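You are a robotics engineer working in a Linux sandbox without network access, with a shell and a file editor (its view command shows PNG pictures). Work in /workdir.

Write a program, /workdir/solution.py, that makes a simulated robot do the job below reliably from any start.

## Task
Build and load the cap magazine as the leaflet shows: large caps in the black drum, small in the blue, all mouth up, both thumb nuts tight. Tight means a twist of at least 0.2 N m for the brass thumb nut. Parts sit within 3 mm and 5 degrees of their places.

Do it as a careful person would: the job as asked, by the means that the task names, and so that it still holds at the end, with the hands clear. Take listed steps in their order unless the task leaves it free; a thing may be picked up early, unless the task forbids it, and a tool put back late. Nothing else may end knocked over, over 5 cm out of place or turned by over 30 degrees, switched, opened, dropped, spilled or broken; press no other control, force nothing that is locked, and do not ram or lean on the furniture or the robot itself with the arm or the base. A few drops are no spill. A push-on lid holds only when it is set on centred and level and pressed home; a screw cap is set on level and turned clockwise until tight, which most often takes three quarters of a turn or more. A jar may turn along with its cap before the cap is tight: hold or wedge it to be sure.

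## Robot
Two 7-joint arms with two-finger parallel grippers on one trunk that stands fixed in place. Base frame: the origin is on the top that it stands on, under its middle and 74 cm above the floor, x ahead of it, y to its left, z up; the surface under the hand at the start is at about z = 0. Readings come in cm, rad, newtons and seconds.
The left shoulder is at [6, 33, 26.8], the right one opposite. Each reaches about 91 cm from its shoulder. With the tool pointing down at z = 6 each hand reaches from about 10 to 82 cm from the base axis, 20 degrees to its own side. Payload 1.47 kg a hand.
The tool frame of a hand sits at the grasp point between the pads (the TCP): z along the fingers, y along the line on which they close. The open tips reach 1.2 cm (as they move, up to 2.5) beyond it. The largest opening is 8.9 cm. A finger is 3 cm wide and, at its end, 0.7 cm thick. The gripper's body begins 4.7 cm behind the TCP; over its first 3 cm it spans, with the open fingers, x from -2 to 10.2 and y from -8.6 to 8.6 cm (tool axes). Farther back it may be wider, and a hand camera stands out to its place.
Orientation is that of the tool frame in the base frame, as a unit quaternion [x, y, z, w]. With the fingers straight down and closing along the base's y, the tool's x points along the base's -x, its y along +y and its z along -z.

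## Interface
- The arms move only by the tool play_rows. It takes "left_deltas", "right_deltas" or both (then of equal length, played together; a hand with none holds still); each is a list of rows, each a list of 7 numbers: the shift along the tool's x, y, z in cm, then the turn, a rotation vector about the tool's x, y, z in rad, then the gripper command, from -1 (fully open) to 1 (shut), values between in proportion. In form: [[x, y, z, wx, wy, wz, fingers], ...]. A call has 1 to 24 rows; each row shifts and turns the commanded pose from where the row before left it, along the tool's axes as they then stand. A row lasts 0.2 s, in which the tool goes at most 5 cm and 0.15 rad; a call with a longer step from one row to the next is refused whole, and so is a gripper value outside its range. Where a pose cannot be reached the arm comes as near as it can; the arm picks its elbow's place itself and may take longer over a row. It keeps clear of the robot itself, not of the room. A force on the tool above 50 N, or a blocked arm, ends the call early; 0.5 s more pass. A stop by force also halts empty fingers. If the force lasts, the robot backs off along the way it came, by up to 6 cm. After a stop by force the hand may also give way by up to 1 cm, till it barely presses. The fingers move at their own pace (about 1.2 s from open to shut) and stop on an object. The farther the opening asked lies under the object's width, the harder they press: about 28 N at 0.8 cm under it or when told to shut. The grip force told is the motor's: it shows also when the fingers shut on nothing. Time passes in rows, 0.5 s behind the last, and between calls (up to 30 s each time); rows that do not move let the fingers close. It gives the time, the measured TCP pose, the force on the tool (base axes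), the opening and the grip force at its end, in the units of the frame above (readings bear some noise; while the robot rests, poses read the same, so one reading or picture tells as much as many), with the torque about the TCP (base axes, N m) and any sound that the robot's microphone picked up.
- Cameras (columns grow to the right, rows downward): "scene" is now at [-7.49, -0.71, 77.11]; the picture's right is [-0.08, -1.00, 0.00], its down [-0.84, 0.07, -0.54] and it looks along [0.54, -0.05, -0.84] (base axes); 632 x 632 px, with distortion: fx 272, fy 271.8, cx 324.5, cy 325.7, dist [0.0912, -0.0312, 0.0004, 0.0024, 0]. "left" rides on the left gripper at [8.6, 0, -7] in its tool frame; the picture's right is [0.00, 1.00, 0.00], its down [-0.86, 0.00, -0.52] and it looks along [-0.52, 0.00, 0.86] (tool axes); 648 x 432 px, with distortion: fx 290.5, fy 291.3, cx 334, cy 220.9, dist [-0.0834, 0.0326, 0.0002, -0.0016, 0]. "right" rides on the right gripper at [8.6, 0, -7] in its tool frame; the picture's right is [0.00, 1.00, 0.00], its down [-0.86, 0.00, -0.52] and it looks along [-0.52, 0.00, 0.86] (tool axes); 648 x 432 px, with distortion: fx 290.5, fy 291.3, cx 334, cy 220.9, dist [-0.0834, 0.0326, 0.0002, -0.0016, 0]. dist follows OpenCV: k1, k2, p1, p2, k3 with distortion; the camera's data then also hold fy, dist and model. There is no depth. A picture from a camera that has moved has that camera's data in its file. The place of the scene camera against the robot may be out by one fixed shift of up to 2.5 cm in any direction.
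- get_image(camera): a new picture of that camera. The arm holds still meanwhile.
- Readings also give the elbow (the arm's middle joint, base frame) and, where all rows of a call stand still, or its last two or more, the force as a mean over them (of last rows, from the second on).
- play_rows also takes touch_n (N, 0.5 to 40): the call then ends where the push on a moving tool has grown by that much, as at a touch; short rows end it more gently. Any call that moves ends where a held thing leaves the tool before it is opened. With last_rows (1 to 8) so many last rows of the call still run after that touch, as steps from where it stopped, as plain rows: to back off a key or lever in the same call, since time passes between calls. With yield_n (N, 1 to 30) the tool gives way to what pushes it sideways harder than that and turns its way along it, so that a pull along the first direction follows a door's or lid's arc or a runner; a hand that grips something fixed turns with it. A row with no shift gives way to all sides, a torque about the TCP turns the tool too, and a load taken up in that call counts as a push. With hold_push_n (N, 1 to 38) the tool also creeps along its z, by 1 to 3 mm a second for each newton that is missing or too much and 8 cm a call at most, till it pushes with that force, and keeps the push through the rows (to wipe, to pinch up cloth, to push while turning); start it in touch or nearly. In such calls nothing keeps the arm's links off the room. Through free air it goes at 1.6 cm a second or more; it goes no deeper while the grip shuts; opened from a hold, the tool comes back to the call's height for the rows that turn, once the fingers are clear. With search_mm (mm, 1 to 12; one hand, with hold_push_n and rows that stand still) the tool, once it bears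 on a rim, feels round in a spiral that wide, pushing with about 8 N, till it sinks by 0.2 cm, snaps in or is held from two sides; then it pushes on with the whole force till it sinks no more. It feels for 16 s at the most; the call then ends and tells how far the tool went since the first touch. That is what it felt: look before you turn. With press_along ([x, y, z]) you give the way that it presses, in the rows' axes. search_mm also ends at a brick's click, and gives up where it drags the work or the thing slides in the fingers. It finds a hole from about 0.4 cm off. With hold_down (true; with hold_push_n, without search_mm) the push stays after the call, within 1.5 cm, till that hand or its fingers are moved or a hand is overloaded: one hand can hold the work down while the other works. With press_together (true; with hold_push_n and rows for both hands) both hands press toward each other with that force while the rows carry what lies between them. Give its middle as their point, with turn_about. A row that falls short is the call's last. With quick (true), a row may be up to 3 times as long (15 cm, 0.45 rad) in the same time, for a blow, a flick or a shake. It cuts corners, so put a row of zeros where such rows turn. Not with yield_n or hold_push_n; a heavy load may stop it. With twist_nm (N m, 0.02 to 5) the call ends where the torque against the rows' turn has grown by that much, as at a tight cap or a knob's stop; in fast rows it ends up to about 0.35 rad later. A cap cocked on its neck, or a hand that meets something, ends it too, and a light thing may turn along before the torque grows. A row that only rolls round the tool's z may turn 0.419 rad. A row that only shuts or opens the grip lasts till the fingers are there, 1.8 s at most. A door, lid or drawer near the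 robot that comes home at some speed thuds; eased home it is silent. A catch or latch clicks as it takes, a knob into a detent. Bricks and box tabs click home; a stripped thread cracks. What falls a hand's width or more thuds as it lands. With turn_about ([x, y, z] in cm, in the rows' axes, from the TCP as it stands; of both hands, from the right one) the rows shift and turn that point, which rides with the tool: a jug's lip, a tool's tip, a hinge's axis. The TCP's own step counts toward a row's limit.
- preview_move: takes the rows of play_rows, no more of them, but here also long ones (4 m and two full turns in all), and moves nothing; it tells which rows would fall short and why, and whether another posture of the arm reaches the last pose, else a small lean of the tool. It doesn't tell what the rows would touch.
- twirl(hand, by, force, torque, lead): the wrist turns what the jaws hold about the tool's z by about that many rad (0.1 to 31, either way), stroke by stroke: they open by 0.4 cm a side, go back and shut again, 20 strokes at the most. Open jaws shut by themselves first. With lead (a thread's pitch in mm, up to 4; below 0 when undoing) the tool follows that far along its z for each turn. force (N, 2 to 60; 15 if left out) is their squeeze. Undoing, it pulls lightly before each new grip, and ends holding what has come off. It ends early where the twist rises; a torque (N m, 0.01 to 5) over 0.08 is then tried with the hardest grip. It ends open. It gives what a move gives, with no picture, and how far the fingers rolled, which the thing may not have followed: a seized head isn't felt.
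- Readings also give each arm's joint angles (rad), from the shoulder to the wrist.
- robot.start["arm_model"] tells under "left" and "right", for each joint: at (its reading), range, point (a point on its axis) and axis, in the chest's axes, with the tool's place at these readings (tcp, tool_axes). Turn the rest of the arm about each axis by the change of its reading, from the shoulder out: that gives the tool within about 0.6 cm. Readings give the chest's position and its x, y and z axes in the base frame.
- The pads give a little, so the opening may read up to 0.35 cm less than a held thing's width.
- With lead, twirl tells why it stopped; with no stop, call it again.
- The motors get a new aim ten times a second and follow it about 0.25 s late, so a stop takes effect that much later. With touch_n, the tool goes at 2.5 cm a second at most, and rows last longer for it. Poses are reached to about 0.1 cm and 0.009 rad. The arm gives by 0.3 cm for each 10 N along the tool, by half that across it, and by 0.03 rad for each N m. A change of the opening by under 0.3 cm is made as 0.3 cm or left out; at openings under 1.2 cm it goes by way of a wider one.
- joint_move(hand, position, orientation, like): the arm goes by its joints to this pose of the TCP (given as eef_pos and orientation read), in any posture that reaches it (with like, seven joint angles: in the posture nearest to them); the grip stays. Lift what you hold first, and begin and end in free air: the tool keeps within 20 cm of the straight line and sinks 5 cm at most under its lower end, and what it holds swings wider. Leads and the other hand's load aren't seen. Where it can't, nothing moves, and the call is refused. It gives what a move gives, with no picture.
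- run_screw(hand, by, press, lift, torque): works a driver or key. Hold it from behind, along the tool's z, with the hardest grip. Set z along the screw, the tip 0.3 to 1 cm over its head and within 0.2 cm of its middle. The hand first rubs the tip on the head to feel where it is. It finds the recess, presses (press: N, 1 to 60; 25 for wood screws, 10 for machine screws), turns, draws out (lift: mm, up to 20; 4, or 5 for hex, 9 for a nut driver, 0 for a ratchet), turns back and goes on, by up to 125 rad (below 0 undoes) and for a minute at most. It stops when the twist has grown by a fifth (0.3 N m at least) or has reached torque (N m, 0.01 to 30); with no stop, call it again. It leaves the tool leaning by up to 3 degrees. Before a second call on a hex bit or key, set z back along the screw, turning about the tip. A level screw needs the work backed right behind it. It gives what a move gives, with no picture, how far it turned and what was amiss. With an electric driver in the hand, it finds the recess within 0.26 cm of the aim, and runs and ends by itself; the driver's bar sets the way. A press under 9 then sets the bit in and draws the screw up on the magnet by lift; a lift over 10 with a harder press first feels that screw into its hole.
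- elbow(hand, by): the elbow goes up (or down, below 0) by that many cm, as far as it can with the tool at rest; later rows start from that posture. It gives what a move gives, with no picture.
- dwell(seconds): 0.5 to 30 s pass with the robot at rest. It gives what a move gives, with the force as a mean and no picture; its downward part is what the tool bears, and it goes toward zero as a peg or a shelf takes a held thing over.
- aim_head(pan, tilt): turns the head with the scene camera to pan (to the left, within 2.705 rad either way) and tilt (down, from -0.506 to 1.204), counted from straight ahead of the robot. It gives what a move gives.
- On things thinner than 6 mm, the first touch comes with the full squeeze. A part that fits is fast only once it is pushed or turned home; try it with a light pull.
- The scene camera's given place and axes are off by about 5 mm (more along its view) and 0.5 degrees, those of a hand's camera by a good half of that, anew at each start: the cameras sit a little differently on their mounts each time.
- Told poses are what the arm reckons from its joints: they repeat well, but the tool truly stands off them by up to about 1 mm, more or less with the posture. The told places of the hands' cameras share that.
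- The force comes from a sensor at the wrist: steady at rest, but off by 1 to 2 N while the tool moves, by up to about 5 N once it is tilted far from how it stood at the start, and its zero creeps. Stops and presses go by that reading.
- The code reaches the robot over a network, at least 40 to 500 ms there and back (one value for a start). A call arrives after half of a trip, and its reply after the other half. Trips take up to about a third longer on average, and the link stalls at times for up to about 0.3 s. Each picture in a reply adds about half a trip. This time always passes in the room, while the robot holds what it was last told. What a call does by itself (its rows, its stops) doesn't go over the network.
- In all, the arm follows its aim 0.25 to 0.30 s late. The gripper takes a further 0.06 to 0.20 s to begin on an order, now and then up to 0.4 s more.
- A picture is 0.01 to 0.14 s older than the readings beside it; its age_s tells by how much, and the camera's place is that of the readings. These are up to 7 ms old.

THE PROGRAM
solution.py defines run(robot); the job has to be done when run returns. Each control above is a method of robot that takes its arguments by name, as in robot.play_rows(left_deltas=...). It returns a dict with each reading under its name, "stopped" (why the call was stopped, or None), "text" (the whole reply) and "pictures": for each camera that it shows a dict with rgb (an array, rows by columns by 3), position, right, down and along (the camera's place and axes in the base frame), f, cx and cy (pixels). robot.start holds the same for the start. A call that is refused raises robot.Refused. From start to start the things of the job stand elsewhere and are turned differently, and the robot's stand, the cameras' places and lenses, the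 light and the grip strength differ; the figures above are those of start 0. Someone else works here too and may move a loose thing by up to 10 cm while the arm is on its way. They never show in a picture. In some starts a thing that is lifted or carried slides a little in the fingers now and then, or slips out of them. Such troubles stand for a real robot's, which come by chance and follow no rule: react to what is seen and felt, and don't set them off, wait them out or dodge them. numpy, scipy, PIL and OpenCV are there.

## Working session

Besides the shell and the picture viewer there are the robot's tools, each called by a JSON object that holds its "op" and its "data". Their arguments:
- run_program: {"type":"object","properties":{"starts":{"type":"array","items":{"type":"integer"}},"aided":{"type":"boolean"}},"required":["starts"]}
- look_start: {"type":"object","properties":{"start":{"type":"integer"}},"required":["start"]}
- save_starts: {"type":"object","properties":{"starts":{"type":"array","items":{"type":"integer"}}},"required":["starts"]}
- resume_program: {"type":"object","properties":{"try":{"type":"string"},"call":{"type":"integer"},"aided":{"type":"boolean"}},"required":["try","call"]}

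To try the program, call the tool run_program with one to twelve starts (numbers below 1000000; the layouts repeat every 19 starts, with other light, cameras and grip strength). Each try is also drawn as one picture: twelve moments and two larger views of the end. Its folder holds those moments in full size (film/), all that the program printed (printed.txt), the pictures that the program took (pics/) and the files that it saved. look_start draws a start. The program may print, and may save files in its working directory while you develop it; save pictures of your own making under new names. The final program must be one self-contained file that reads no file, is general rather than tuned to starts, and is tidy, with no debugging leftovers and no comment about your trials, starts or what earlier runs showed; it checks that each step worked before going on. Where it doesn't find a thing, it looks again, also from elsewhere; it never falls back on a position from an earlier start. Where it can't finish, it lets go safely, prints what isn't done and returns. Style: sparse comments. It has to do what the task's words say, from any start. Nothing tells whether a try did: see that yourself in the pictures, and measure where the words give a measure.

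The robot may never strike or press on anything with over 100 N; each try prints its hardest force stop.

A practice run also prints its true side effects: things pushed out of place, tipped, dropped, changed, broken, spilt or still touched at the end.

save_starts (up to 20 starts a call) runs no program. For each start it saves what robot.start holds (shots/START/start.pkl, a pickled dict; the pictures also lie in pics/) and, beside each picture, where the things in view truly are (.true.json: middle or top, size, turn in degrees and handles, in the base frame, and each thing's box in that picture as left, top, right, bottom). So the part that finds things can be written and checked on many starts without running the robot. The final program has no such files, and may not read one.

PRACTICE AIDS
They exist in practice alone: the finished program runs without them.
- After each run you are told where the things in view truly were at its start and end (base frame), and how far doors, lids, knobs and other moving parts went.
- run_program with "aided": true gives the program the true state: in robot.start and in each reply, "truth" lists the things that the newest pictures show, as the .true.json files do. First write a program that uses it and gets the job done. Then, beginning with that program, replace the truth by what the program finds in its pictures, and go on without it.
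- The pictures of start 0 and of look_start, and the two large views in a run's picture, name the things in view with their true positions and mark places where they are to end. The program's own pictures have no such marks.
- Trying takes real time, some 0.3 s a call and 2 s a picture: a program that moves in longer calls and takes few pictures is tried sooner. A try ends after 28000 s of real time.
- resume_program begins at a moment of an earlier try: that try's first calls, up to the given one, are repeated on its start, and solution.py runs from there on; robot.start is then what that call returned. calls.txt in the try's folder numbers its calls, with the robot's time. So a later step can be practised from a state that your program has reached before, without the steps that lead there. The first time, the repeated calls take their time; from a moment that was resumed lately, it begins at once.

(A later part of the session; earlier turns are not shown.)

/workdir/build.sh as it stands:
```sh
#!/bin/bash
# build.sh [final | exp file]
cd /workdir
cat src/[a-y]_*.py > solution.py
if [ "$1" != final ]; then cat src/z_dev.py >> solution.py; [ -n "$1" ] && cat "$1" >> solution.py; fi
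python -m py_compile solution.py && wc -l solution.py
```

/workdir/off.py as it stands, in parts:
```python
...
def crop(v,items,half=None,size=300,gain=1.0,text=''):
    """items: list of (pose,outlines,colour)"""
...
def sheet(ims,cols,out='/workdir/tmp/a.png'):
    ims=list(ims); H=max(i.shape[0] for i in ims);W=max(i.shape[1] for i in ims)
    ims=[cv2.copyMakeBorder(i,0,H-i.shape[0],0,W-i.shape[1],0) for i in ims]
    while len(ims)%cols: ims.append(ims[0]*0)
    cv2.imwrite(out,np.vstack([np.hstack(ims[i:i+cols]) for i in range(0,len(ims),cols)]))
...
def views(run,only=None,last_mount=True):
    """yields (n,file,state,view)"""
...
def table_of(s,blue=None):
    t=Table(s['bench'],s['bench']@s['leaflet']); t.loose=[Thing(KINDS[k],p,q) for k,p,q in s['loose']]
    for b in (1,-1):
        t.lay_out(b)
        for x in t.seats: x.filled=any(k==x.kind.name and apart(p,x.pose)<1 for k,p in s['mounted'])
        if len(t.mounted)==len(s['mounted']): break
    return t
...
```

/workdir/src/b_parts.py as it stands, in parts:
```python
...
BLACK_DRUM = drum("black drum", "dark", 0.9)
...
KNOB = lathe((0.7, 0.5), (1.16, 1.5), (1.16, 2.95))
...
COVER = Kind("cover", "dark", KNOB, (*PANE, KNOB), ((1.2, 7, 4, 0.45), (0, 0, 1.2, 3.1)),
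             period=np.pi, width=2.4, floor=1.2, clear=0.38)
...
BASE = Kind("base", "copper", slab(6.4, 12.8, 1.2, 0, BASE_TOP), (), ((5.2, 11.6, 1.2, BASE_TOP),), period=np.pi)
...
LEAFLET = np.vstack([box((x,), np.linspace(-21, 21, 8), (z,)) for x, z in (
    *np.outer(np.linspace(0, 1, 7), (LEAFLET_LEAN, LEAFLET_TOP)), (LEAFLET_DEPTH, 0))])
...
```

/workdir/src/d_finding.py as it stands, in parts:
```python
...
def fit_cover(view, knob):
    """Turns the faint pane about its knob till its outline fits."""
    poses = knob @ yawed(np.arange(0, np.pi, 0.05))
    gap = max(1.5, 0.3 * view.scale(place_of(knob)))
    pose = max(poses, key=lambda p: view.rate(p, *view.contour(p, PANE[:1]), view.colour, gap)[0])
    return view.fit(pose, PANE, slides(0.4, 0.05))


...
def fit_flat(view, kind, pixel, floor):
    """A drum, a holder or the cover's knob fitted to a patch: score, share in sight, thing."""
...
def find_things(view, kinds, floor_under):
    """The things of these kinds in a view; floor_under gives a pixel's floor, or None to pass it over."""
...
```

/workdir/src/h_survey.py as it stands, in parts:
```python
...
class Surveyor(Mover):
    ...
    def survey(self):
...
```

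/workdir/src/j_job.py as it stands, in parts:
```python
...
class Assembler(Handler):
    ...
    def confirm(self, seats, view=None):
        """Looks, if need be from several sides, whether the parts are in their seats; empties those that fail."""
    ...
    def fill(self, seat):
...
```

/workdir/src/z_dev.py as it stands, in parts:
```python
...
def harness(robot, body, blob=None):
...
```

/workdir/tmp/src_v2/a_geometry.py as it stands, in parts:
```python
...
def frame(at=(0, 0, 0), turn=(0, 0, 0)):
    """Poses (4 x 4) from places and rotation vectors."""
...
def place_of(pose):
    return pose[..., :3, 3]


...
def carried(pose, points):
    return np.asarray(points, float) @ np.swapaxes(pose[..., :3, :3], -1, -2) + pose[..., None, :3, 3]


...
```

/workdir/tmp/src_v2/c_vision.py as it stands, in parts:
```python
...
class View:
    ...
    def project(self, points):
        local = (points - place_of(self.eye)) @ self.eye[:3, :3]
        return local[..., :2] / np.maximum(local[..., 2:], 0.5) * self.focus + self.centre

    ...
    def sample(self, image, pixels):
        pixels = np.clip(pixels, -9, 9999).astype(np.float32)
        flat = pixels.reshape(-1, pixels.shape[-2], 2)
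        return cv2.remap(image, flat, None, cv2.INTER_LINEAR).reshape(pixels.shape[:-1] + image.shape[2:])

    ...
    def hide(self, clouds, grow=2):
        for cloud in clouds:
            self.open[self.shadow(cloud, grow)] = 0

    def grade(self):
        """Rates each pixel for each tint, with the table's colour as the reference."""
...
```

```bash
cd /workdir; cat tmp/m1.txt; grep -v "^\[" runs/017_start13/log.txt | grep -v absorb | grep -v "  plan" | cut -c1-170 | sed 's/weld //; s/dyaw 0.0 //' | head -150
```

```text
0 OK   t=780 think=32 calls=358 takes=25 rescues=4 maxcost=11.5 {} [] drops 5
1 OK   t=1010 think=65 calls=482 takes=34 rescues=13 maxcost=13.9 {'the small cap has left the fingers': 1} [] drops 9
2 OK   t=1006 think=53 calls=479 takes=32 rescues=11 maxcost=13.2 {} [] drops 9
3 FAIL ['large cap'] t=545 think=126 calls=337 takes=21 rescues=8 maxcost=19.0 {'the blue drum has left the fingers': 1, 'the large cap has left the fingers': 1, 'there is no way to take a large cap': 12} ['COLLISION -0.21 right at [41.87 -1.26  6.55]'] drops 9
4 OK   t=817 think=40 calls=379 takes=27 rescues=5 maxcost=10.0 {} [] drops 6
5 OK   t=1143 think=66 calls=573 takes=40 rescues=15 maxcost=13.5 {'the small cap has left the fingers': 1} [] drops 11
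6 OK   t=789 think=22 calls=362 takes=24 rescues=4 maxcost=10.1 {} [] drops 5
7 FAIL ['small cap'] t=756 think=118 calls=496 takes=34 rescues=16 maxcost=14.0 {'the small cap has left the fingers': 1, 'there is no way to take a small cap': 12} ['COLLISION -0.20 left at [29.61 -3.87  6.56]'] drops 12
8 FAIL ['large cap'] t=287 think=75 calls=183 takes=11 rescues=2 maxcost=8.9 {'there is no place to look from': 1, 'there is no way to take a large cap': 12} [] drops 3
9 OK   t=868 think=55 calls=403 takes=27 rescues=7 maxcost=18.4 {} [] drops 6
=== fill large cap [54.05 -0.02  1.7 ] yaw 179.9 tilt 0.0
  examine large cap [61.31 20.    0.  ] yaw -0.0 tilt 0.0 0.74 moved 0.06 TRUE large cap d=[-0.11  0.    0.  ] tilt 0
  steadied TRUE large cap d=[-0.11  0.    0.  ] tilt 0
  held large cap fit shift [ 0.    0.   -0.57] 0.0 TRUE large cap d=[ 0.49  0.07 -0.03] tilt 0
  confirm True ['TRUE large cap d=[-0.05  0.02  0.  ] tilt 5'] []
=== fill large cap [55.85 -3.14  1.7 ] yaw -120.1 tilt 0.0
  examine large cap [62.54 13.54  0.8 ] yaw 79.4 tilt 90.0 0.74 moved 0.04 TRUE large cap d=[-0.02 -0.02 -0.  ] tilt 90
  free place 0.4942993449451416 [56.07 15.98 -0.06] yaw 45.1 tilt 0.0
  examine large cap [56.01 16.02  0.  ] yaw -0.0 tilt 0.0 0.8 moved 0.05 TRUE large cap d=[-0.01 -0.02  0.  ] tilt 0
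  steadied TRUE large cap d=[-0.01 -0.02  0.  ] tilt 0
  held large cap fit shift [0. 0. 0.] 0.0 TRUE large cap d=[-0.09  0.01  0.03] tilt 0
  confirm True ['TRUE large cap d=[-0.05  0.04  0.  ] tilt 0'] []
=== fill large cap [55.85  3.1   1.7 ] yaw 119.9 tilt 0.0
  examine large cap [80.52 -1.69  0.8 ] yaw -151.6 tilt 90.0 0.71 moved 0.12 TRUE large cap d=[-0.04 -0.04 -0.  ] tilt 90
  examine large cap [80.54 -1.76  0.8 ] yaw -153.0 tilt 90.0 0.71 moved 0.07 TRUE large cap d=[-0.05  0.01 -0.  ] tilt 90
  free place 1.173441939218725 False
  free place -0.39735438757617203 [57.03 15.72  0.8 ] yaw 165.0 tilt 90.0
  examine large cap [56.98 15.64  0.8 ] yaw 167.7 tilt 90.0 0.73 moved 0.06 TRUE large cap d=[-0.11 -0.05 -0.  ] tilt 90
  free place 0.4939737061476764 [56.07 18.98 -0.06] yaw 89.9 tilt 0.0
  examine large cap [56.18 19.07  0.  ] yaw -0.0 tilt 0.0 0.77 moved 0.04 TRUE large cap d=[-0.08  0.03  0.  ] tilt 0
  steadied TRUE large cap d=[-0.08  0.03  0.  ] tilt 0
  held large cap fit shift [0. 0. 0.] 0.0 TRUE large cap d=[0.06 0.09 0.05] tilt 1
  confirm True ['TRUE large cap d=[-0.05  0.    0.  ] tilt 0'] []
=== fill large cap [59.45 -3.14  1.7 ] yaw -60.1 tilt 0.0
  examine large cap [83.4  20.43  0.  ] yaw -0.0 tilt 0.0 0.74 moved 0.06 TRUE large cap d=[-0.1  -0.03  0.  ] tilt 0
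  steadied TRUE large cap d=[-0.1  -0.03  0.  ] tilt 0
  held large cap fit shift [0. 0. 0.] 0.0 TRUE large cap d=[-0.08  0.    0.05] tilt 0
  confirm True ['TRUE large cap d=[-0.05 -0.06  0.  ] tilt 0'] []
=== fill large cap [59.45  3.1   1.7 ] yaw 59.9 tilt 0.0
  examine large cap [68.3  11.86  0.8 ] yaw 137.2 tilt 90.0 0.69 moved 0.03 TRUE large cap d=[-0.06  0.06 -0.  ] tilt 90
  free place -0.0003234774144580399 [59.32 15.01  0.8 ] yaw 105.0 tilt 90.0
  examine large cap [58.92 14.91  0.8 ] yaw 107.0 tilt 90.0 0.7 moved 0.02 TRUE large cap d=[-0.03  0.03 -0.  ] tilt 90
  free place -0.00041393329514871624 [56.07 17.98  0.8 ] yaw 90.0 tilt 90.0
  examine large cap [56.04 18.02  0.8 ] yaw 89.2 tilt 90.0 0.74 moved 0.01 TRUE large cap d=[-0.05  0.08 -0.  ] tilt 90
  free place 0.4897105475815375 [59.07 18.98 -0.06] yaw 45.0 tilt 0.0
  examine large cap [59.13 19.01  0.  ] yaw -0.0 tilt 0.0 0.79 moved 0.07 TRUE large cap d=[-0.03 -0.01  0.  ] tilt 0
  steadied TRUE large cap d=[-0.03 -0.01  0.  ] tilt 0
  held large cap fit shift [0. 0. 0.] 0.0 TRUE large cap d=[-0.04  0.05  0.03] tilt 0
  confirm True ['TRUE large cap d=[-0.05  0.    0.  ] tilt 0'] []
=== fill large cap [61.25 -0.02  1.7 ] yaw -0.1 tilt 0.0
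  examine large cap [71.4  -1.47  0.8 ] yaw -102.5 tilt 90.0 0.77 moved 0.14 TRUE large cap d=[-0.09 -0.06 -0.  ] tilt 90
  examine large cap [71.43 -1.46  0.8 ] yaw -102.5 tilt 90.0 0.74 moved 0.03 TRUE large cap d=[-0.11 -0.06 -0.  ] tilt 90
  free place -0.2053204737718378 [59.07 22.98  0.8 ] yaw -90.1 tilt 89.9
  examine large cap [58.98 23.03  0.8 ] yaw -90.8 tilt 90.0 0.74 moved 0.09 TRUE large cap d=[ 0.04 -0.03 -0.  ] tilt 90
  free place 0.4897183372903194 [56.07 15.98 -0.06] yaw -90.0 tilt 0.0
  examine large cap [56.08 16.    0.  ] yaw -0.0 tilt 0.0 0.76 moved 0.06 TRUE large cap d=[-0.08  0.   -0.  ] tilt 0
  steadied TRUE large cap d=[-0.08  0.   -0.  ] tilt 0
  held large cap fit shift [0. 0. 0.] 0.0 TRUE large cap d=[-0.13  0.09  0.07] tilt 0
  confirm True ['TRUE large cap d=[-0.05  0.02  0.  ] tilt 0'] []
=== fill small cap [50.05 -0.01  1.9 ] yaw -0.1 tilt 0.0
  examine small cap [51.91 -3.99  2.05] yaw 124.6 tilt 90.0 0.79 moved 1.85 TRUE small cap d=[-0.06  0.03 -0.05] tilt 82
  examine small cap [52.22 -3.91  2.05] yaw 131.5 tilt 90.0 0.64 moved 0.0 TRUE small cap d=[-0.29  0.01 -0.05] tilt 82
  examine small cap [51.81 -3.91  2.05] yaw 122.9 tilt 90.0 0.72 moved 0.41 TRUE small cap d=[ 0.03 -0.06 -0.05] tilt 82
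  examine small cap [51.87 -3.82  2.05] yaw 127.2 tilt 90.0 0.79 moved 0.11 TRUE small cap d=[ 0.01 -0.11 -0.05] tilt 82
  TROUBLE in take: stopped in row 4 (right hand): the held thing left the tool; the commanded pose is now the measured one
  examine small cap [18.93  6.33  0.  ] yaw -0.0 tilt 0.0 0.76 moved 0.13 TRUE small cap d=[-0.03 -0.03  0.  ] tilt 0
  steadied TRUE small cap d=[-0.03 -0.03  0.  ] tilt 0
  held small cap fit shift [0. 0. 0.] 0.0 TRUE small cap d=[-0.03  0.04  0.02] tilt 0
  confirm True ['TRUE small cap d=[0.05 0.01 0.  ] tilt 1'] []
=== fill small cap [48.25 -3.13  1.9 ] yaw -60.1 tilt 0.0
  examine small cap [62.06  6.94  0.  ] yaw -0.0 tilt 0.0 0.65 moved 0.18 TRUE small cap d=[-0.06  0.16 -0.  ] tilt 0
  examine small cap [62.07  7.09  0.  ] yaw -0.0 tilt 0.0 0.8 moved 0.0 TRUE small cap d=[-0.07  0.01 -0.  ] tilt 0
  steadied TRUE small cap d=[-0.07  0.01 -0.  ] tilt 0
  held small cap fit shift [0. 0. 0.] 0.0 TRUE small cap d=[ 0.04 -0.05  0.05] tilt 0
  confirm True ['TRUE small cap d=[-0.05  0.03  0.  ] tilt 0'] []
=== fill small cap [48.25  3.11  1.9 ] yaw 59.9 tilt 0.0
  examine small cap [ 36.17 -16.55   0.65] yaw -118.5 tilt 90.0 0.7 moved 0.03 TRUE small cap d=[-0.09 -0.05 -0.05] tilt 90
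  free place 0.004458527348894847 [55.86 22.75  0.65] yaw -75.0 tilt 90.0
  examine small cap [55.59 22.62  0.65] yaw -76.9 tilt 90.0 0.75 moved 0.04 TRUE small cap d=[ 0.03 -0.04 -0.05] tilt 90
  free place 0.48486879339555944 [59.07 15.98 -0.05] yaw -75.0 tilt 0.0
  examine small cap [59.16 16.04  0.  ] yaw -0.0 tilt 0.0 0.76 moved 0.04 TRUE small cap d=[-0.06 -0.04 -0.  ] tilt 0
  steadied TRUE small cap d=[-0.06 -0.04 -0.  ] tilt 0
  held small cap fit shift [ 0.   0.  -0.3] 0.0 TRUE small cap d=[-0.05 -0.05 -0.39] tilt 1
  confirm True ['TRUE small cap d=[-0.05 -0.01  0.  ] tilt 0'] []
=== fill small cap [44.65 -3.13  1.9 ] yaw -120.1 tilt 0.0
  examine small cap [52.76 -3.48  2.05] yaw 112.2 tilt 90.0 0.76 moved 0.93 TRUE small cap d=[-0.05  0.04 -0.05] tilt 90
  TROUBLE in take: there is no way to take the small cap
  examine small cap [45.41 14.71  0.65] yaw -38.9 tilt 90.0 0.8 moved 0.01 TRUE small cap d=[-0.03 -0.01 -0.05] tilt 90
  free place -0.0005574397648557827 [40.51 22.56  0.65] yaw -45.0 tilt 90.0
  examine small cap [40.56 22.71  0.65] yaw -47.8 tilt 90.0 0.75 moved 0.08 TRUE small cap d=[-0.09 -0.02 -0.05] tilt 82
  free place 0.49201603268741845 [56.07 18.98 -0.05] yaw -0.1 tilt 0.0
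  examine small cap [56.18 18.9   0.  ] yaw -0.0 tilt 0.0 0.77 moved 0.0 TRUE small cap d=[-0.08  0.   -0.  ] tilt 0
  steadied TRUE small cap d=[-0.08  0.   -0.  ] tilt 0
  held small cap fit shift [0. 0. 0.] 0.0 TRUE small cap d=[0.07 0.11 0.  ] tilt 1
  confirm True ['TRUE small cap d=[0.05 0.03 0.  ] tilt 0'] []
=== fill small cap [44.65  3.11  1.9 ] yaw 119.9 tilt 0.0
  examine thumb nut [49.62  8.33  0.  ] yaw -0.0 tilt 0.0 0.79 moved 0.07 TRUE brass thumb nut d=[20.58 10.37 -0.  ] tilt 0
  free place -0.001730344062487564 [47.07 18.99  0.  ] yaw 14.9 tilt 0.0
  examine small cap [52.76 -3.48  2.05] yaw 113.7 tilt 90.0 0.75 moved 1.03 TRUE small cap d=[-0.04  0.05 -0.05] tilt 90
  TROUBLE in take: there is no way to take the small cap
  examine small cap [47.44  8.47  0.65] yaw -73.2 tilt 90.0 0.74 moved 0.12 TRUE small cap d=[-0.07 -0.1  -0.05] tilt 82
  free place 0.0023855639707934806 [37.37 16.4   0.65] yaw -30.0 tilt 90.0
  examine small cap [37.51 16.43  0.65] yaw -27.8 tilt 90.0 0.76 moved 0.03 TRUE small cap d=[-0.12 -0.06 -0.05] tilt 82
  free place 0.4936934312348978 [59.07 15.98 -0.05] yaw 0.1 tilt 0.0
  examine small cap [59.22 16.04  0.  ] yaw -0.0 tilt 0.0 0.74 moved 0.02 TRUE small cap d=[-0.02 -0.04 -0.  ] tilt 0
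  steadied TRUE small cap d=[-0.02 -0.04 -0.  ] tilt 0
  held small cap fit shift [0. 0. 0.] 0.0 TRUE small cap d=[ 0.08 -0.02  0.  ] tilt 1
  confirm True ['TRUE small cap d=[-0.05 -0.01  0.  ] tilt 0'] []
=== fill small cap [42.85 -0.01  1.9 ] yaw 179.9 tilt 0.0
  TROUBLE in advance: there is no way to take a small cap
  TROUBLE in advance: there is no way to take a small cap
  TROUBLE in advance: there is no way to take a small cap
  TROUBLE in advance: there is no way to take a small cap
  TROUBLE in advance: there is no way to take a small cap
  TROUBLE in advance: there is no way to take a small cap
  TROUBLE in advance: there is no way to take a small cap
  TROUBLE in advance: there is no way to take a small cap
  TROUBLE in advance: there is no way to take a small cap
  TROUBLE in advance: there is no way to take a small cap
  TROUBLE in advance: there is no way to take a small cap
  TROUBLE in advance: there is no way to take a small cap
```

```bash
cd /workdir; cat tmp/mk_resume.py; cat > tmp/e_big.py <<'EOF'
def body(job):
    job.survey()
    S = job.table.seats
    for seat in (S[0], S[1], S[14], S[15]): job.fill(seat)
    job.confirm([S[15]])
def run(robot):
    harness(robot, body)
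EOF
./build.sh tmp/e_big.py
```

```text
# mk_resume.py run look_call > blob line ; state as logged at that look
import sys; sys.path.insert(0,'/workdir')
from off import *
import base64, zlib
d=glob.glob(f'/workdir/runs/{sys.argv[1]}*')[0]; S=pickle.load(open(d+'/states.pkl','rb'))
n=max(k for k in S if k<=int(sys.argv[2])); s=dict(S[n]); s.pop('truth')
s['fix']={x['side']:(x.get('offset',np.eye(4)),x['mount']) for x in S.values()}
if 'seats' not in s: s['seats']=[(t.kind.name,t.pose,t.mouth,t.filled) for t in table_of(s).seats]
s['arm_model']=pickle.load(open('/workdir/shots/0/start.pkl','rb'))['arm_model']
print('BLOB =',repr(base64.b64encode(zlib.compress(pickle.dumps(s))).decode())); print(n,s['side'],file=sys.stderr)
1805 solution.py
```

{"op": "run_program", "data": {"starts": [7], "aided": true}}

```text
start 7: the program ran to its end; ended at 504 s after 155 calls; force stops 0; side effects: none; picture: runs/018_start7/film.png
truly, at the start (base frame, cm): black drum middle [48.6, 27.3, 1.3], turned -38.0 degrees; large weld cap middle [37.7, 29.2, 1.0], turned -156.0 degrees; large weld cap middle [36.9, 38.9, 1.0], turned -158.0 degrees; large weld cap middle [20.0, -6.7, 1.0], turned 152.0 degrees; large weld cap middle [21.5, 8.5, 1.0], turned 68.0 degrees; large weld cap middle [16.0, 10.7, 1.0], turned 86.0 degrees; blue drum middle [48.5, -11.3, 1.3], turned -171.0 degrees; small weld cap middle [15.9, -22.4, 0.8], turned 166.0 degrees; small weld cap middle [9.4, -6.3, 0.8], turned 23.0 degrees; small weld cap middle [15.8, -3.3, 0.8], turned 13.0 degrees; small weld cap middle [24.7, -25.9, 0.8], turned -11.0 degrees; small weld cap middle [33.9, 20.8, 0.8], turned 151.0 degrees; small weld cap middle [43.8, -25.8, 0.8], turned -123.0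 degrees; clear cover middle [49.2, 7.5, 1.6], turned -90.0 degrees; brass thumb nut middle [23.2, 14.0, 0.9], turned 124.0 degrees; brass thumb nut middle [26.8, 1.9, 0.9], turned -123.0 degrees
truly, at the end (base frame, cm): black drum middle [35.0, 12.6, 2.7], turned -91.0 degrees; large weld cap middle [37.7, 29.2, 1.0], turned -156.0 degrees; large weld cap middle [36.9, 38.9, 1.0], turned -158.0 degrees; large weld cap middle [20.0, -6.7, 1.0], turned 152.0 degrees; large weld cap middle [21.5, 8.5, 1.0], turned 68.0 degrees; large weld cap middle [16.0, 10.7, 1.0], turned 86.0 degrees; large weld cap middle [19.9, 32.5, 1.0], turned 97.0 degrees; blue drum middle [35.0, 1.4, 2.7], turned -149.0 degrees; small weld cap middle [15.9, -22.4, 0.8], turned 166.0 degrees; small weld cap middle [9.4, -6.3, 0.8], turned 23.0 degrees; small weld cap middle [15.8, -3.3, 0.8], turned 13.0 degrees; small weld cap middle [24.7, -25.9, 0.8], turned -11.0 degrees; small weld cap middle [43.8, -25.8, 0.8], turned -123.0 degrees; clear cover middle [49.2, 7.5, 1.6], turned -90.0 degrees; brass thumb nut middle [35.0, 12.6, 5.5], turned 109.0 degrees; brass thumb nut middle [26.8, 1.9, 0.9], turned -123.0 degrees
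Not mounted: large cap, large cap, large cap, large cap, large cap, large cap, small cap, small cap, small cap, small cap, small cap, small cap, cover, thumb nut. Last trouble: there is no free way.
t 503.4 troubles ['there is no place to look from', 'there is no free way', 'there is no free way', 'there is no free way', 'there is no free way', 'there is no free way', 'there is no free way', 'there is no free way', 'there is no free way', 'there is no free way', 'there is no free way', 'there is no free way']
```

```bash
cd /workdir; grep -v absorb runs/018_start7/log.txt | awk '/=== fill cover/,/=== fill thumb/' | cut -c1-200 | head -30; grep -n "held\|confirm\|examine" runs/018_start7/log.txt | cut -c1-170;  grep "leaflet" runs/018_start7/log.txt
```

```text
=== fill cover [35.02  6.97  4.1 ] yaw 0.0 tilt 0.0
[81] t=167.2 play_rows l n=1  [35.05  1.36 10.17] yaw 121.1 tilt 0.3 w=8.83 gf=0.1 F=[0.0, -0.1, -0.3] q=[0.8, 0.1, 0.0, 2.4, -0.0, 0.7, -0.2]  
[82] t=169.5 joint_move l n=0  [35.09  4.22 14.26] yaw 89.9 tilt 20.1 w=8.83 gf=0.1 F=[-0.3, -0.7, 0.3] q=[0.7, -0.2, 0.0, 2.6, 0.5, 0.6, -1.3]  
[83] picture left
[84] t=171.8 play_rows l n=3  [35.81  9.74 14.19] yaw 75.2 tilt 20.0 w=8.83 gf=0.1 F=[-0.1, -0.3, -0.1] q=[0.6, -0.2, -0.1, 2.6, 0.5, 0.7, -1.7]  
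[85] picture left
[86] t=175.5 joint_move l n=0  [33.53  2.85 20.22] yaw 134.9 tilt 20.1 w=8.83 gf=0.1 F=[-0.1, -0.3, -0.2] q=[0.8, -0.4, 0.0, 2.6, -0.0, 0.6, 0.1]  
[87] picture left
[88] t=179.2 joint_move l n=0  [32.35  6.26 14.26] yaw -164.8 tilt 20.0 w=8.83 gf=0.1 F=[-0.2, -0.3, 0.0] q=[0.9, -0.3, 0.0, 2.6, -0.5, 0.7, 1.6]  
[89] picture left
[90] t=185.7 play_rows l n=17  [74.07 64.25 22.18] yaw -150.2 tilt 34.4 w=8.83 gf=0.1 F=[0.0, -0.3, 0.4] q=[-0.1, 0.6, -0.4, 1.5, 0.3, 0.5, -0.1]  
[91] picture left
[92] t=191.4 play_rows l n=18  [42.09 -2.2  23.03] yaw 135.0 tilt 20.1 w=8.83 gf=0.0 F=[-0.2, -0.2, 0.0] q=[0.6, -0.1, 0.2, 2.3, 0.0, 0.6, -0.0]  
[93] picture left
[94] t=194.1 joint_move l n=0  [21.46  1.54 23.13] yaw 120.0 tilt 20.4 w=8.83 gf=0.0 F=[-0.2, -0.1, 0.0] q=[1.1, -0.7, 0.0, 2.7, -0.0, 0.7, 0.1]  
[95] picture left
[96] t=197.5 joint_move l n=0  [30.2  25.95 23.18] yaw -149.8 tilt 20.0 w=8.83 gf=0.0 F=[-0.3, -0.3, 0.1] q=[0.5, -1.0, 0.0, 2.9, -0.3, 1.2, 1.2]  
[97] picture left
[98] t=202.3 joint_move l n=0  [ 50.3  -21.49  23.15] yaw -179.9 tilt 20.1 w=8.83 gf=0.0 F=[-0.2, 0.0, 0.1] q=[1.0, 0.7, 0.0, 1.1, -0.3, 1.1, 1.1]  
[99] picture left
[100] t=205.6 joint_move l n=0  [ 28.05 -28.39  22.39] yaw -164.9 tilt 0.2 w=8.83 gf=0.0 F=[0.4, -0.2, 0.3] q=[1.2, 0.7, 0.0, 1.1, -0.0, 1.4, 1.5]  
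[101] picture left
[102] t=209.6 joint_move l n=0  [52.02 30.89 23.1 ] yaw -120.1 tilt 20.1 w=8.83 gf=0.0 F=[-0.1, 0.0, -0.1] q=[0.3, -0.1, -0.1, 2.2, -0.4, 1.0, 1.5]  
[103] picture left
[104] t=212.4 joint_move l n=0  [15.39 12.51 19.46] yaw -149.9 tilt 16.9 w=8.83 gf=0.2 F=[0.0, -0.1, -0.2] q=[0.8, -0.9, 0.0, 2.8, 0.3, 1.3, 1.3]  
[105] picture left
[106] t=216.6 joint_move l n=0  [20.16 60.65 38.93] yaw -116.7 tilt 0.3 w=8.83 gf=0.1 F=[-0.1, -0.4, 0.0] q=[-1.1, -0.5, -0.0, 2.1, 0.0, 1.6, 0.0]  
[107] t=219.1 joint_move r n=0  [ 72.13 -17.22  23.12] yaw -120.0 tilt 19.8 w=8.88 gf=0.1 F=[0.4, -0.2, -0.4] q=[0.2, 0.6, 0.0, 1.3, 0.3, 1.0, -1.0]  
[108] picture right
[109] t=222.8 joint_move r n=0  [ 41.11 -37.3   23.17] yaw -150.1 tilt 20.2 w=8.88 gf=0.2 F=[-0.2, 0.0, -0.1] q=[-0.2, -0.6, -0.0, 2.7, 0.3, 0.8, -0.9]  
99:  examine black drum [48.59 27.27  0.  ] yaw -8.4 tilt 0.0 0.77 moved 0.13 TRUE black drum d=[0.01 0.03 0.  ] dyaw 0.4 tilt 0
108:  held black drum fit shift [ 0.   0.  -0.3] -3.3 TRUE black drum d=[ 0.13  0.09 -0.4 ] dyaw -4.0 tilt 0
114:  confirm True ['TRUE black drum d=[-0.01  0.03  0.  ] dyaw -1.0 tilt 0'] []
120:  examine blue drum [ 48.46 -11.29   0.  ] yaw -21.1 tilt 0.0 0.75 moved 0.02 TRUE blue drum d=[ 0.04 -0.01  0.  ] dyaw 0.1 tilt 0
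129:  held blue drum fit shift [ 0.    0.   -0.01] -0.4 TRUE blue drum d=[ 0.13 -0.04 -0.03] dyaw 0.3 tilt 0
135:  confirm True ['TRUE blue drum d=[-0.02  0.03  0.  ] dyaw 1.0 tilt 0'] []
243:  examine thumb nut [23.19 13.94 -0.  ] yaw -0.0 tilt 0.0 0.78 moved 0.05 TRUE brass thumb nut d=[0.01 0.06 0.  ] dyaw 0.0 tilt 0
252:  held thumb nut fit shift [ 0.   0.  -0.1] 0.0 TRUE brass thumb nut d=[-0.03 -0.03 -0.02] dyaw 0.0 tilt 0
260:  confirm True ['TRUE brass thumb nut d=[-0.01  0.03  0.  ] dyaw 0.0 tilt 0'] []
263:  confirm True ['TRUE brass thumb nut d=[-0.01  0.03  0.  ] dyaw 0.0 tilt 0'] []
  leaflet [23.89  3.5   0.  ] yaw 4.7 tilt 0.0
```

View /workdir/runs/018_start7/film.png

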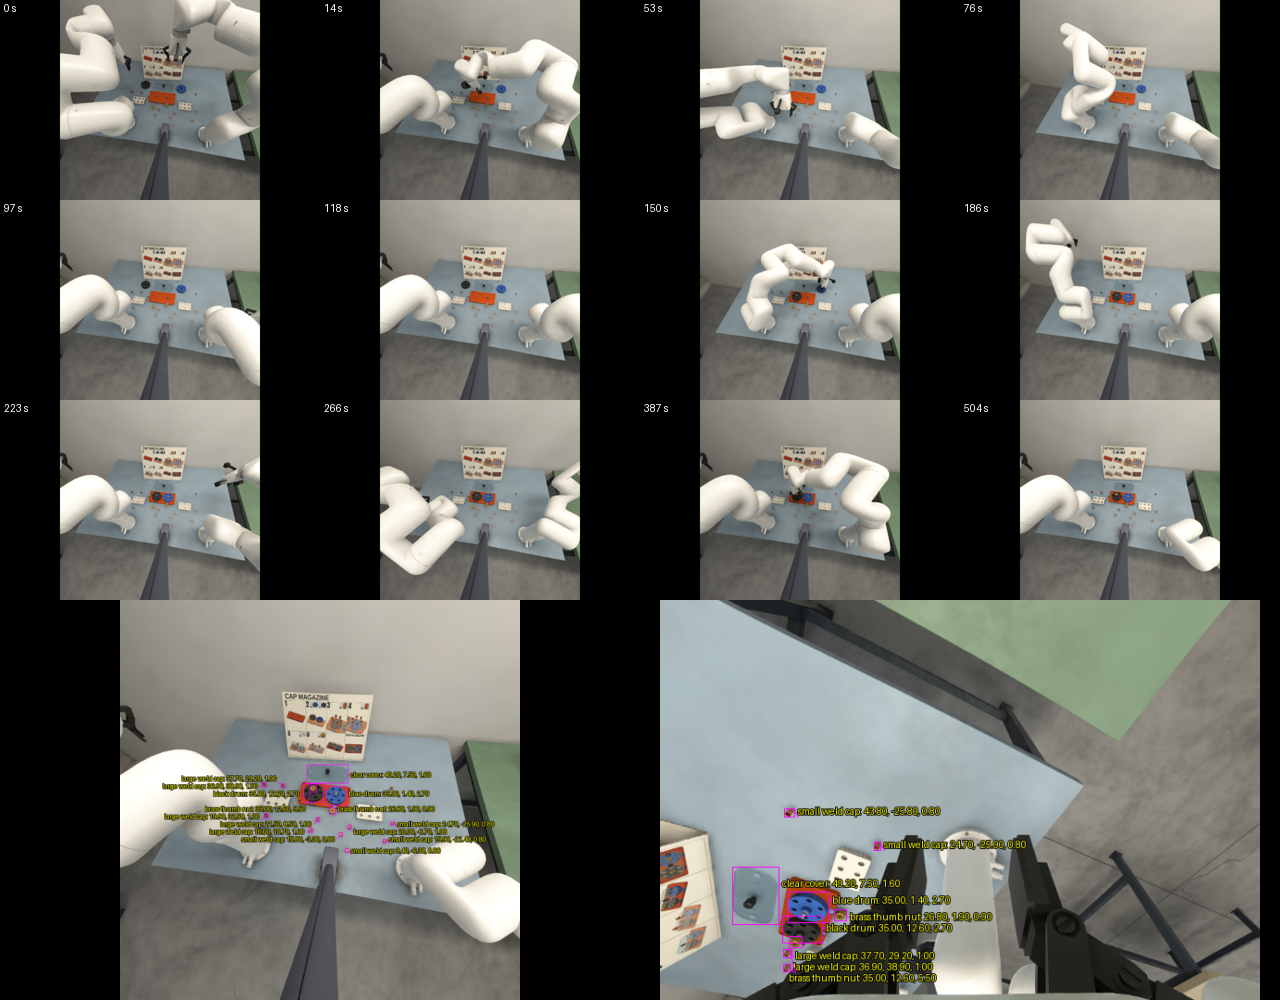

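```bash
cd /workdir && grep absorb runs/018_start7/log.txt | cut -c1-150 | uniq -c | head -24; grep -v absorb runs/018_start7/log.txt | awk '/=== fill cover/,/=== fill thumb/' | cut -c1-200 | tail -22; cat > tmp/cv.py <<'EOF'
import sys; sys.path.insert(0,'/workdir')
from off import *
ims=[]
for n,f,s,v in views('018'):
    c=np.array([49.2,7.5,0]); P=frame(c)
    if np.linalg.norm(c-place_of(v.eye))>45 or v.sample(v.open,v.project(carried(P,KNOB))).mean()<.8: continue
    t=table_of(s); 
    v.hide([carried(t.bench @ t.leaflet, LEAFLET * (1, 1.03, 1.05)),carried(t.bench,BASE.body)]); v.grade()
    px=v.project(c+(0,0,2))
    sc,seen,th=fit_flat(v,COVER,px,0.0)
    pose,o,_=fit_cover(v,th.pose)
    found=find_things(v,[COVER,BLACK_DRUM],lambda p:0.0)
    txt=f'{n} {sc:.2f} {seen:.2f} out {o:.2f}\n{[x.kind.name for x in found]}'
    ims.append(crop(v,[(pose,COVER.edges,(0,255,0))],size=300,text=txt))
    if len(ims)==10: break
sheet(ims,5)
EOF
python tmp/cv.py
```

```text
      1   absorb: [1, 0, 0, 1, 2, 1, 2] odd [] unseen 1061
      1   absorb: [1, 1, 0, 2, 2, 3, 2] odd [] unseen 981
      1   absorb: [1, 1, 0, 2, 2, 4, 3] odd [] unseen 932
      1   absorb: [1, 1, 0, 2, 2, 4, 4] odd [] unseen 920
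      1   absorb: [1, 1, 0, 2, 2, 4, 4] odd [] unseen 909
      1   absorb: [1, 1, 0, 2, 2, 5, 4] odd [] unseen 888
      1   absorb: [1, 1, 0, 2, 2, 6, 4] odd [] unseen 871
      1   absorb: [1, 1, 0, 2, 2, 6, 4] odd [] unseen 617
      1   absorb: [1, 1, 0, 2, 2, 6, 4] odd [] unseen 583
      1   absorb: [1, 1, 0, 2, 2, 6, 4] odd [] unseen 466
      1   absorb: [1, 1, 0, 2, 2, 6, 6] odd [] unseen 362
      1   absorb: [1, 1, 0, 2, 2, 6, 6] odd [] unseen 231
      1   absorb: [1, 1, 0, 2, 2, 6, 6] odd [] unseen 120
      1   absorb: [1, 1, 0, 2, 2, 6, 6] odd [] unseen 88
      1   absorb: [1, 1, 0, 2, 2, 6, 6] odd [] unseen 81
      1   absorb: [1, 1, 0, 2, 2, 6, 6] odd [] unseen 51
      1   absorb: [1, 1, 0, 2, 2, 6, 6] odd [] unseen 33
      1   absorb: [1, 1, 0, 2, 2, 6, 6] odd [] unseen 25
      1   absorb: [1, 1, 0, 2, 2, 6, 6] odd [] unseen 9
      2   absorb: [1, 1, 0, 2, 2, 6, 6] odd [] unseen 1
      1   absorb: [0, 1, 0, 2, 2, 6, 6] odd [] unseen 1
      4   absorb: [0, 0, 0, 2, 2, 6, 6] odd [] unseen 1
      1   absorb: [0, 0, 0, 2, 2, 6, 6] odd [] unseen 0
      1   absorb: [0, 0, 0, 2, 2, 6, 6] odd [] unseen 806
[122] t=259.6 play_rows r n=24  [ 14.77 -54.17  38.85] yaw 89.1 tilt 3.4 w=8.88 gf=0.0 F=[-0.2, -0.1, 0.0] q=[2.6, -1.6, 0.3, 2.0, 0.6, 2.7, -1.6]  
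[123] t=261.4 play_rows r n=5  [ 20.14 -60.56  38.86] yaw 117.2 tilt 0.3 w=8.88 gf=0.1 F=[0.2, -0.1, 0.2] q=[2.7, -1.6, 0.3, 1.8, 1.0, 2.8, -1.6]  
  TROUBLE in go: there is no free way
[124] t=266.0 joint_move l n=0  [ 9.85 45.61 19.53] yaw -150.1 tilt 17.2 w=8.83 gf=0.2 F=[-0.3, -0.1, 0.1] q=[-1.0, -1.1, -0.0, 2.9, -0.2, 1.6, -0.5]  
[125] picture left
[126] t=269.2 joint_move l n=0  [20.14 60.67 39.05] yaw -117.1 tilt 0.3 w=8.83 gf=0.1 F=[-0.3, -0.3, -0.1] q=[-1.1, -0.5, 0.0, 2.1, 0.0, 1.6, -0.0]  
  TROUBLE in go: there is no free way
  TROUBLE in go: there is no free way
[127] t=272.1 play_rows r n=2  [ 19.95 -60.72  38.98] yaw 117.1 tilt 0.1 w=8.88 gf=0.1 F=[0.2, 0.1, 0.2] q=[2.7, -1.6, 0.3, 1.8, 1.0, 2.8, -1.6]  
[128] t=275.0 joint_move l n=0  [48.6  55.73 23.15] yaw -149.9 tilt 20.0 w=8.83 gf=0.0 F=[-0.3, -0.2, 0.1] q=[-0.5, -0.2, 0.0, 2.3, -0.0, 0.6, 0.0]  
[129] picture left
[130] t=278.7 joint_move l n=0  [20.14 60.68 38.96] yaw -117.1 tilt 0.3 w=8.83 gf=0.0 F=[-0.3, -0.1, 0.4] q=[-1.1, -0.5, -0.0, 2.1, 0.0, 1.6, 0.0]  
  TROUBLE in go: there is no free way
  TROUBLE in go: there is no free way
[131] t=282.2 play_rows r n=2  [ 20.03 -60.6   39.06] yaw 117.1 tilt 0.1 w=8.88 gf=0.1 F=[-0.2, -0.1, 0.1] q=[2.7, -1.6, 0.3, 1.8, 1.0, 2.8, -1.6]  
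[132] t=284.5 joint_move l n=0  [12.19 58.59 23.12] yaw -60.0 tilt 20.0 w=8.83 gf=0.1 F=[-0.2, -0.2, 0.2] q=[-1.1, -1.0, 0.0, 2.8, -0.3, 1.1, 1.1]  
[133] picture left
[134] t=287.5 joint_move l n=0  [20.19 60.62 39.01] yaw -117.2 tilt 0.3 w=8.83 gf=0.0 F=[-0.2, -0.3, 0.2] q=[-1.1, -0.5, 0.0, 2.1, -0.0, 1.6, 0.0]  
  TROUBLE in go: there is no free way
  TROUBLE in go: there is no free way
  TROUBLE in go: there is no free way
=== fill thumb nut [35.01 12.57  4.6 ] yaw 0.0 tilt 0.0
```

View /workdir/tmp/a.png

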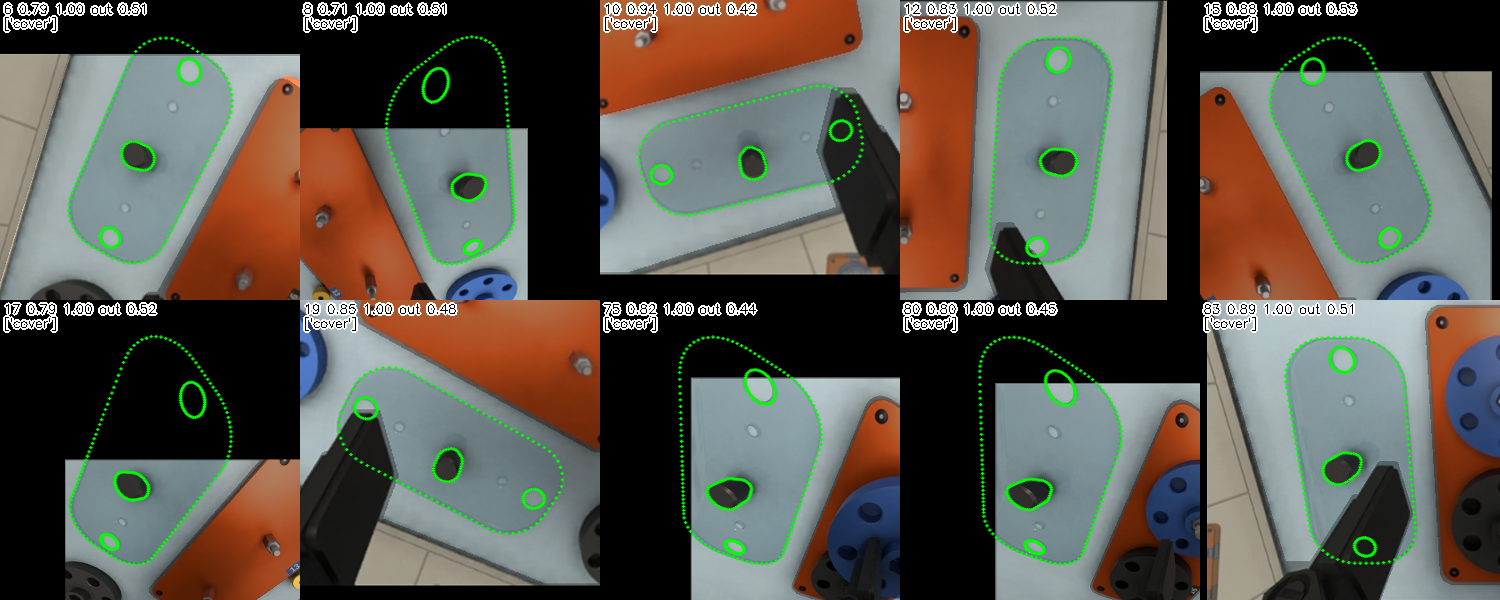

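```bash
cd /workdir && grep -v absorb runs/018_start7/log.txt | sed -n '/^\[11[0-9]\]/p;/^\[12[0-3]\]/p;/REFUSED/p' | grep -v picture | cut -c1-230 | sed 's/w=.*F=[^q]*//' ; cat tmp/reg.py | head -50
```

```text
[111] t=226.6 joint_move r n=0  [  9.76 -17.87  19.57] yaw -135.1 tilt 17.0 q=[1.1, -0.9, 0.0, 2.8, 0.1, 1.5, 0.3]  
[113] t=230.2 joint_move r n=0  [24.73 29.75 19.48] yaw 149.9 tilt 17.0 q=[1.2, 0.6, 0.0, 1.3, 0.3, 1.2, 1.6]  
[115] t=236.5 play_rows r n=22  [ 20.12 -60.7   38.47] yaw 117.1 tilt 0.4 q=[0.7, -1.3, -0.7, 2.0, -0.8, 2.2, 1.0]  
[116] t=239.4 joint_move l n=0  [63.27 47.02 23.22] yaw -165.0 tilt 20.1 q=[-0.2, 0.2, 0.0, 1.9, -0.0, 0.7, 0.0]  
[118] t=243.0 joint_move l n=0  [20.19 60.64 38.99] yaw -117.2 tilt 0.1 q=[-1.1, -0.5, 0.0, 2.1, 0.0, 1.6, -0.0]  
[119] t=249.0 play_rows r n=24  [ -7.76 -28.09  38.47] yaw -66.7 tilt 15.1 q=[1.3, -1.2, 0.4, 2.2, 0.4, 2.3, -0.3]  
[120] t=252.4 play_rows r n=9  [-11.29 -23.92  19.45] yaw -45.1 tilt 17.3 q=[1.5, -1.2, 0.9, 2.6, 0.6, 1.8, -0.5]  
[122] t=259.6 play_rows r n=24  [ 14.77 -54.17  38.85] yaw 89.1 tilt 3.4 q=[2.6, -1.6, 0.3, 2.0, 0.6, 2.7, -1.6]  
[123] t=261.4 play_rows r n=5  [ 20.14 -60.56  38.86] yaw 117.2 tilt 0.3 q=[2.7, -1.6, 0.3, 1.8, 1.0, 2.8, -1.6]  
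# detection regression over all logged views with truth: reg.py run...   (crops of the errors -> tmp/a.png)
import sys; sys.path.insert(0,'/workdir')
from off import *
import collections
C=collections.Counter(); ims=[]; T0=0; N=0
for run in sys.argv[1:]:
  last=pickle.load(open(glob.glob(f'/workdir/runs/{run}*')[0]+'/states.pkl','rb')).popitem()[1]
  for n,f,s,v in views(run):
    if s.get('load') or not s['truth']: continue
    tb=table_of(s); tb.bench=last['bench']; tb.loose=[t for t in tb.loose if t.kind.period]; old=list(tb.loose); filled=list(tb.mounted)
    t0=time.time(); tb.absorb(v); T0+=time.time()-t0; N+=1
    found=[t for t in tb.loose if t not in old]
    for t in s['truth']:
        k=NAMES.get(t['name'])
        if k is None or k.period: continue
        c=np.array(t['centre']); d=np.linalg.norm(c-place_of(v.eye))
        if any(np.linalg.norm(x.middle-c)<.6 for x in tb.mounted) or d>40: continue
        vis=v.sample(v.open,v.project(c+box((-.8,.8),(-.8,.8),(0,)))).mean()
        if vis<0.97 or (c-place_of(v.eye))@v.eye[:3,2]<3: continue
        tag=('near' if d<22 else 'far','lying' if t['tilt']>45 else 'up','raised' if c[2]>1.3 else '')
        g=[x for x in found if np.linalg.norm(x.middle[:2]-c[:2])<1.1]
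        r='missed' if not g else 'kind' if g[0].kind is not k else 'pose' if abs(np.degrees(np.arccos(np.clip(g[0].pose[2,2],-1,1)))-t['tilt'])>45 else 'off' if np.linalg.norm(g[0].middle-c)>.4 else 'ok'
        C[tag+(r,)]+=1
        if r!='ok' and not (run=='010' and n>249):
            it=[(frame(c),[lathe((.02,0),(.02,.02))],(0,0,255))]+[(x.pose,[x.kind.body,x.kind.edges[1]],(0,255,0)) for x in g]
            ims.append(crop(v,it,half=2.2*v.scale(c),size=180,text=f"{run[:3]} {n} {t['name'][:5]} t{t['tilt']} d{d:.0f}\n{r} {g and g[0].kind.name[:5]}"))
    for x in found:
        if x.kind.period or len(s['truth'])>=16 and x.on_table: continue
        if not any(np.linalg.norm(np.array(t['centre'][:2])-x.middle[:2])<1.2 for t in s['truth']):
            C['ghost',x.on_table]+=1; ims.append(crop(v,[(x.pose,[x.kind.body],(0,255,255))],half=2.2*v.scale(x.middle),size=180,text=f"{run[:3]} {n} ghost {x.kind.name[:5]}\n{x.quality:.2f}"))
for k in sorted(C,key=str): print(k,C[k])
print('s per view',T0/N,len(ims)); sheet(ims[:60],10)
```

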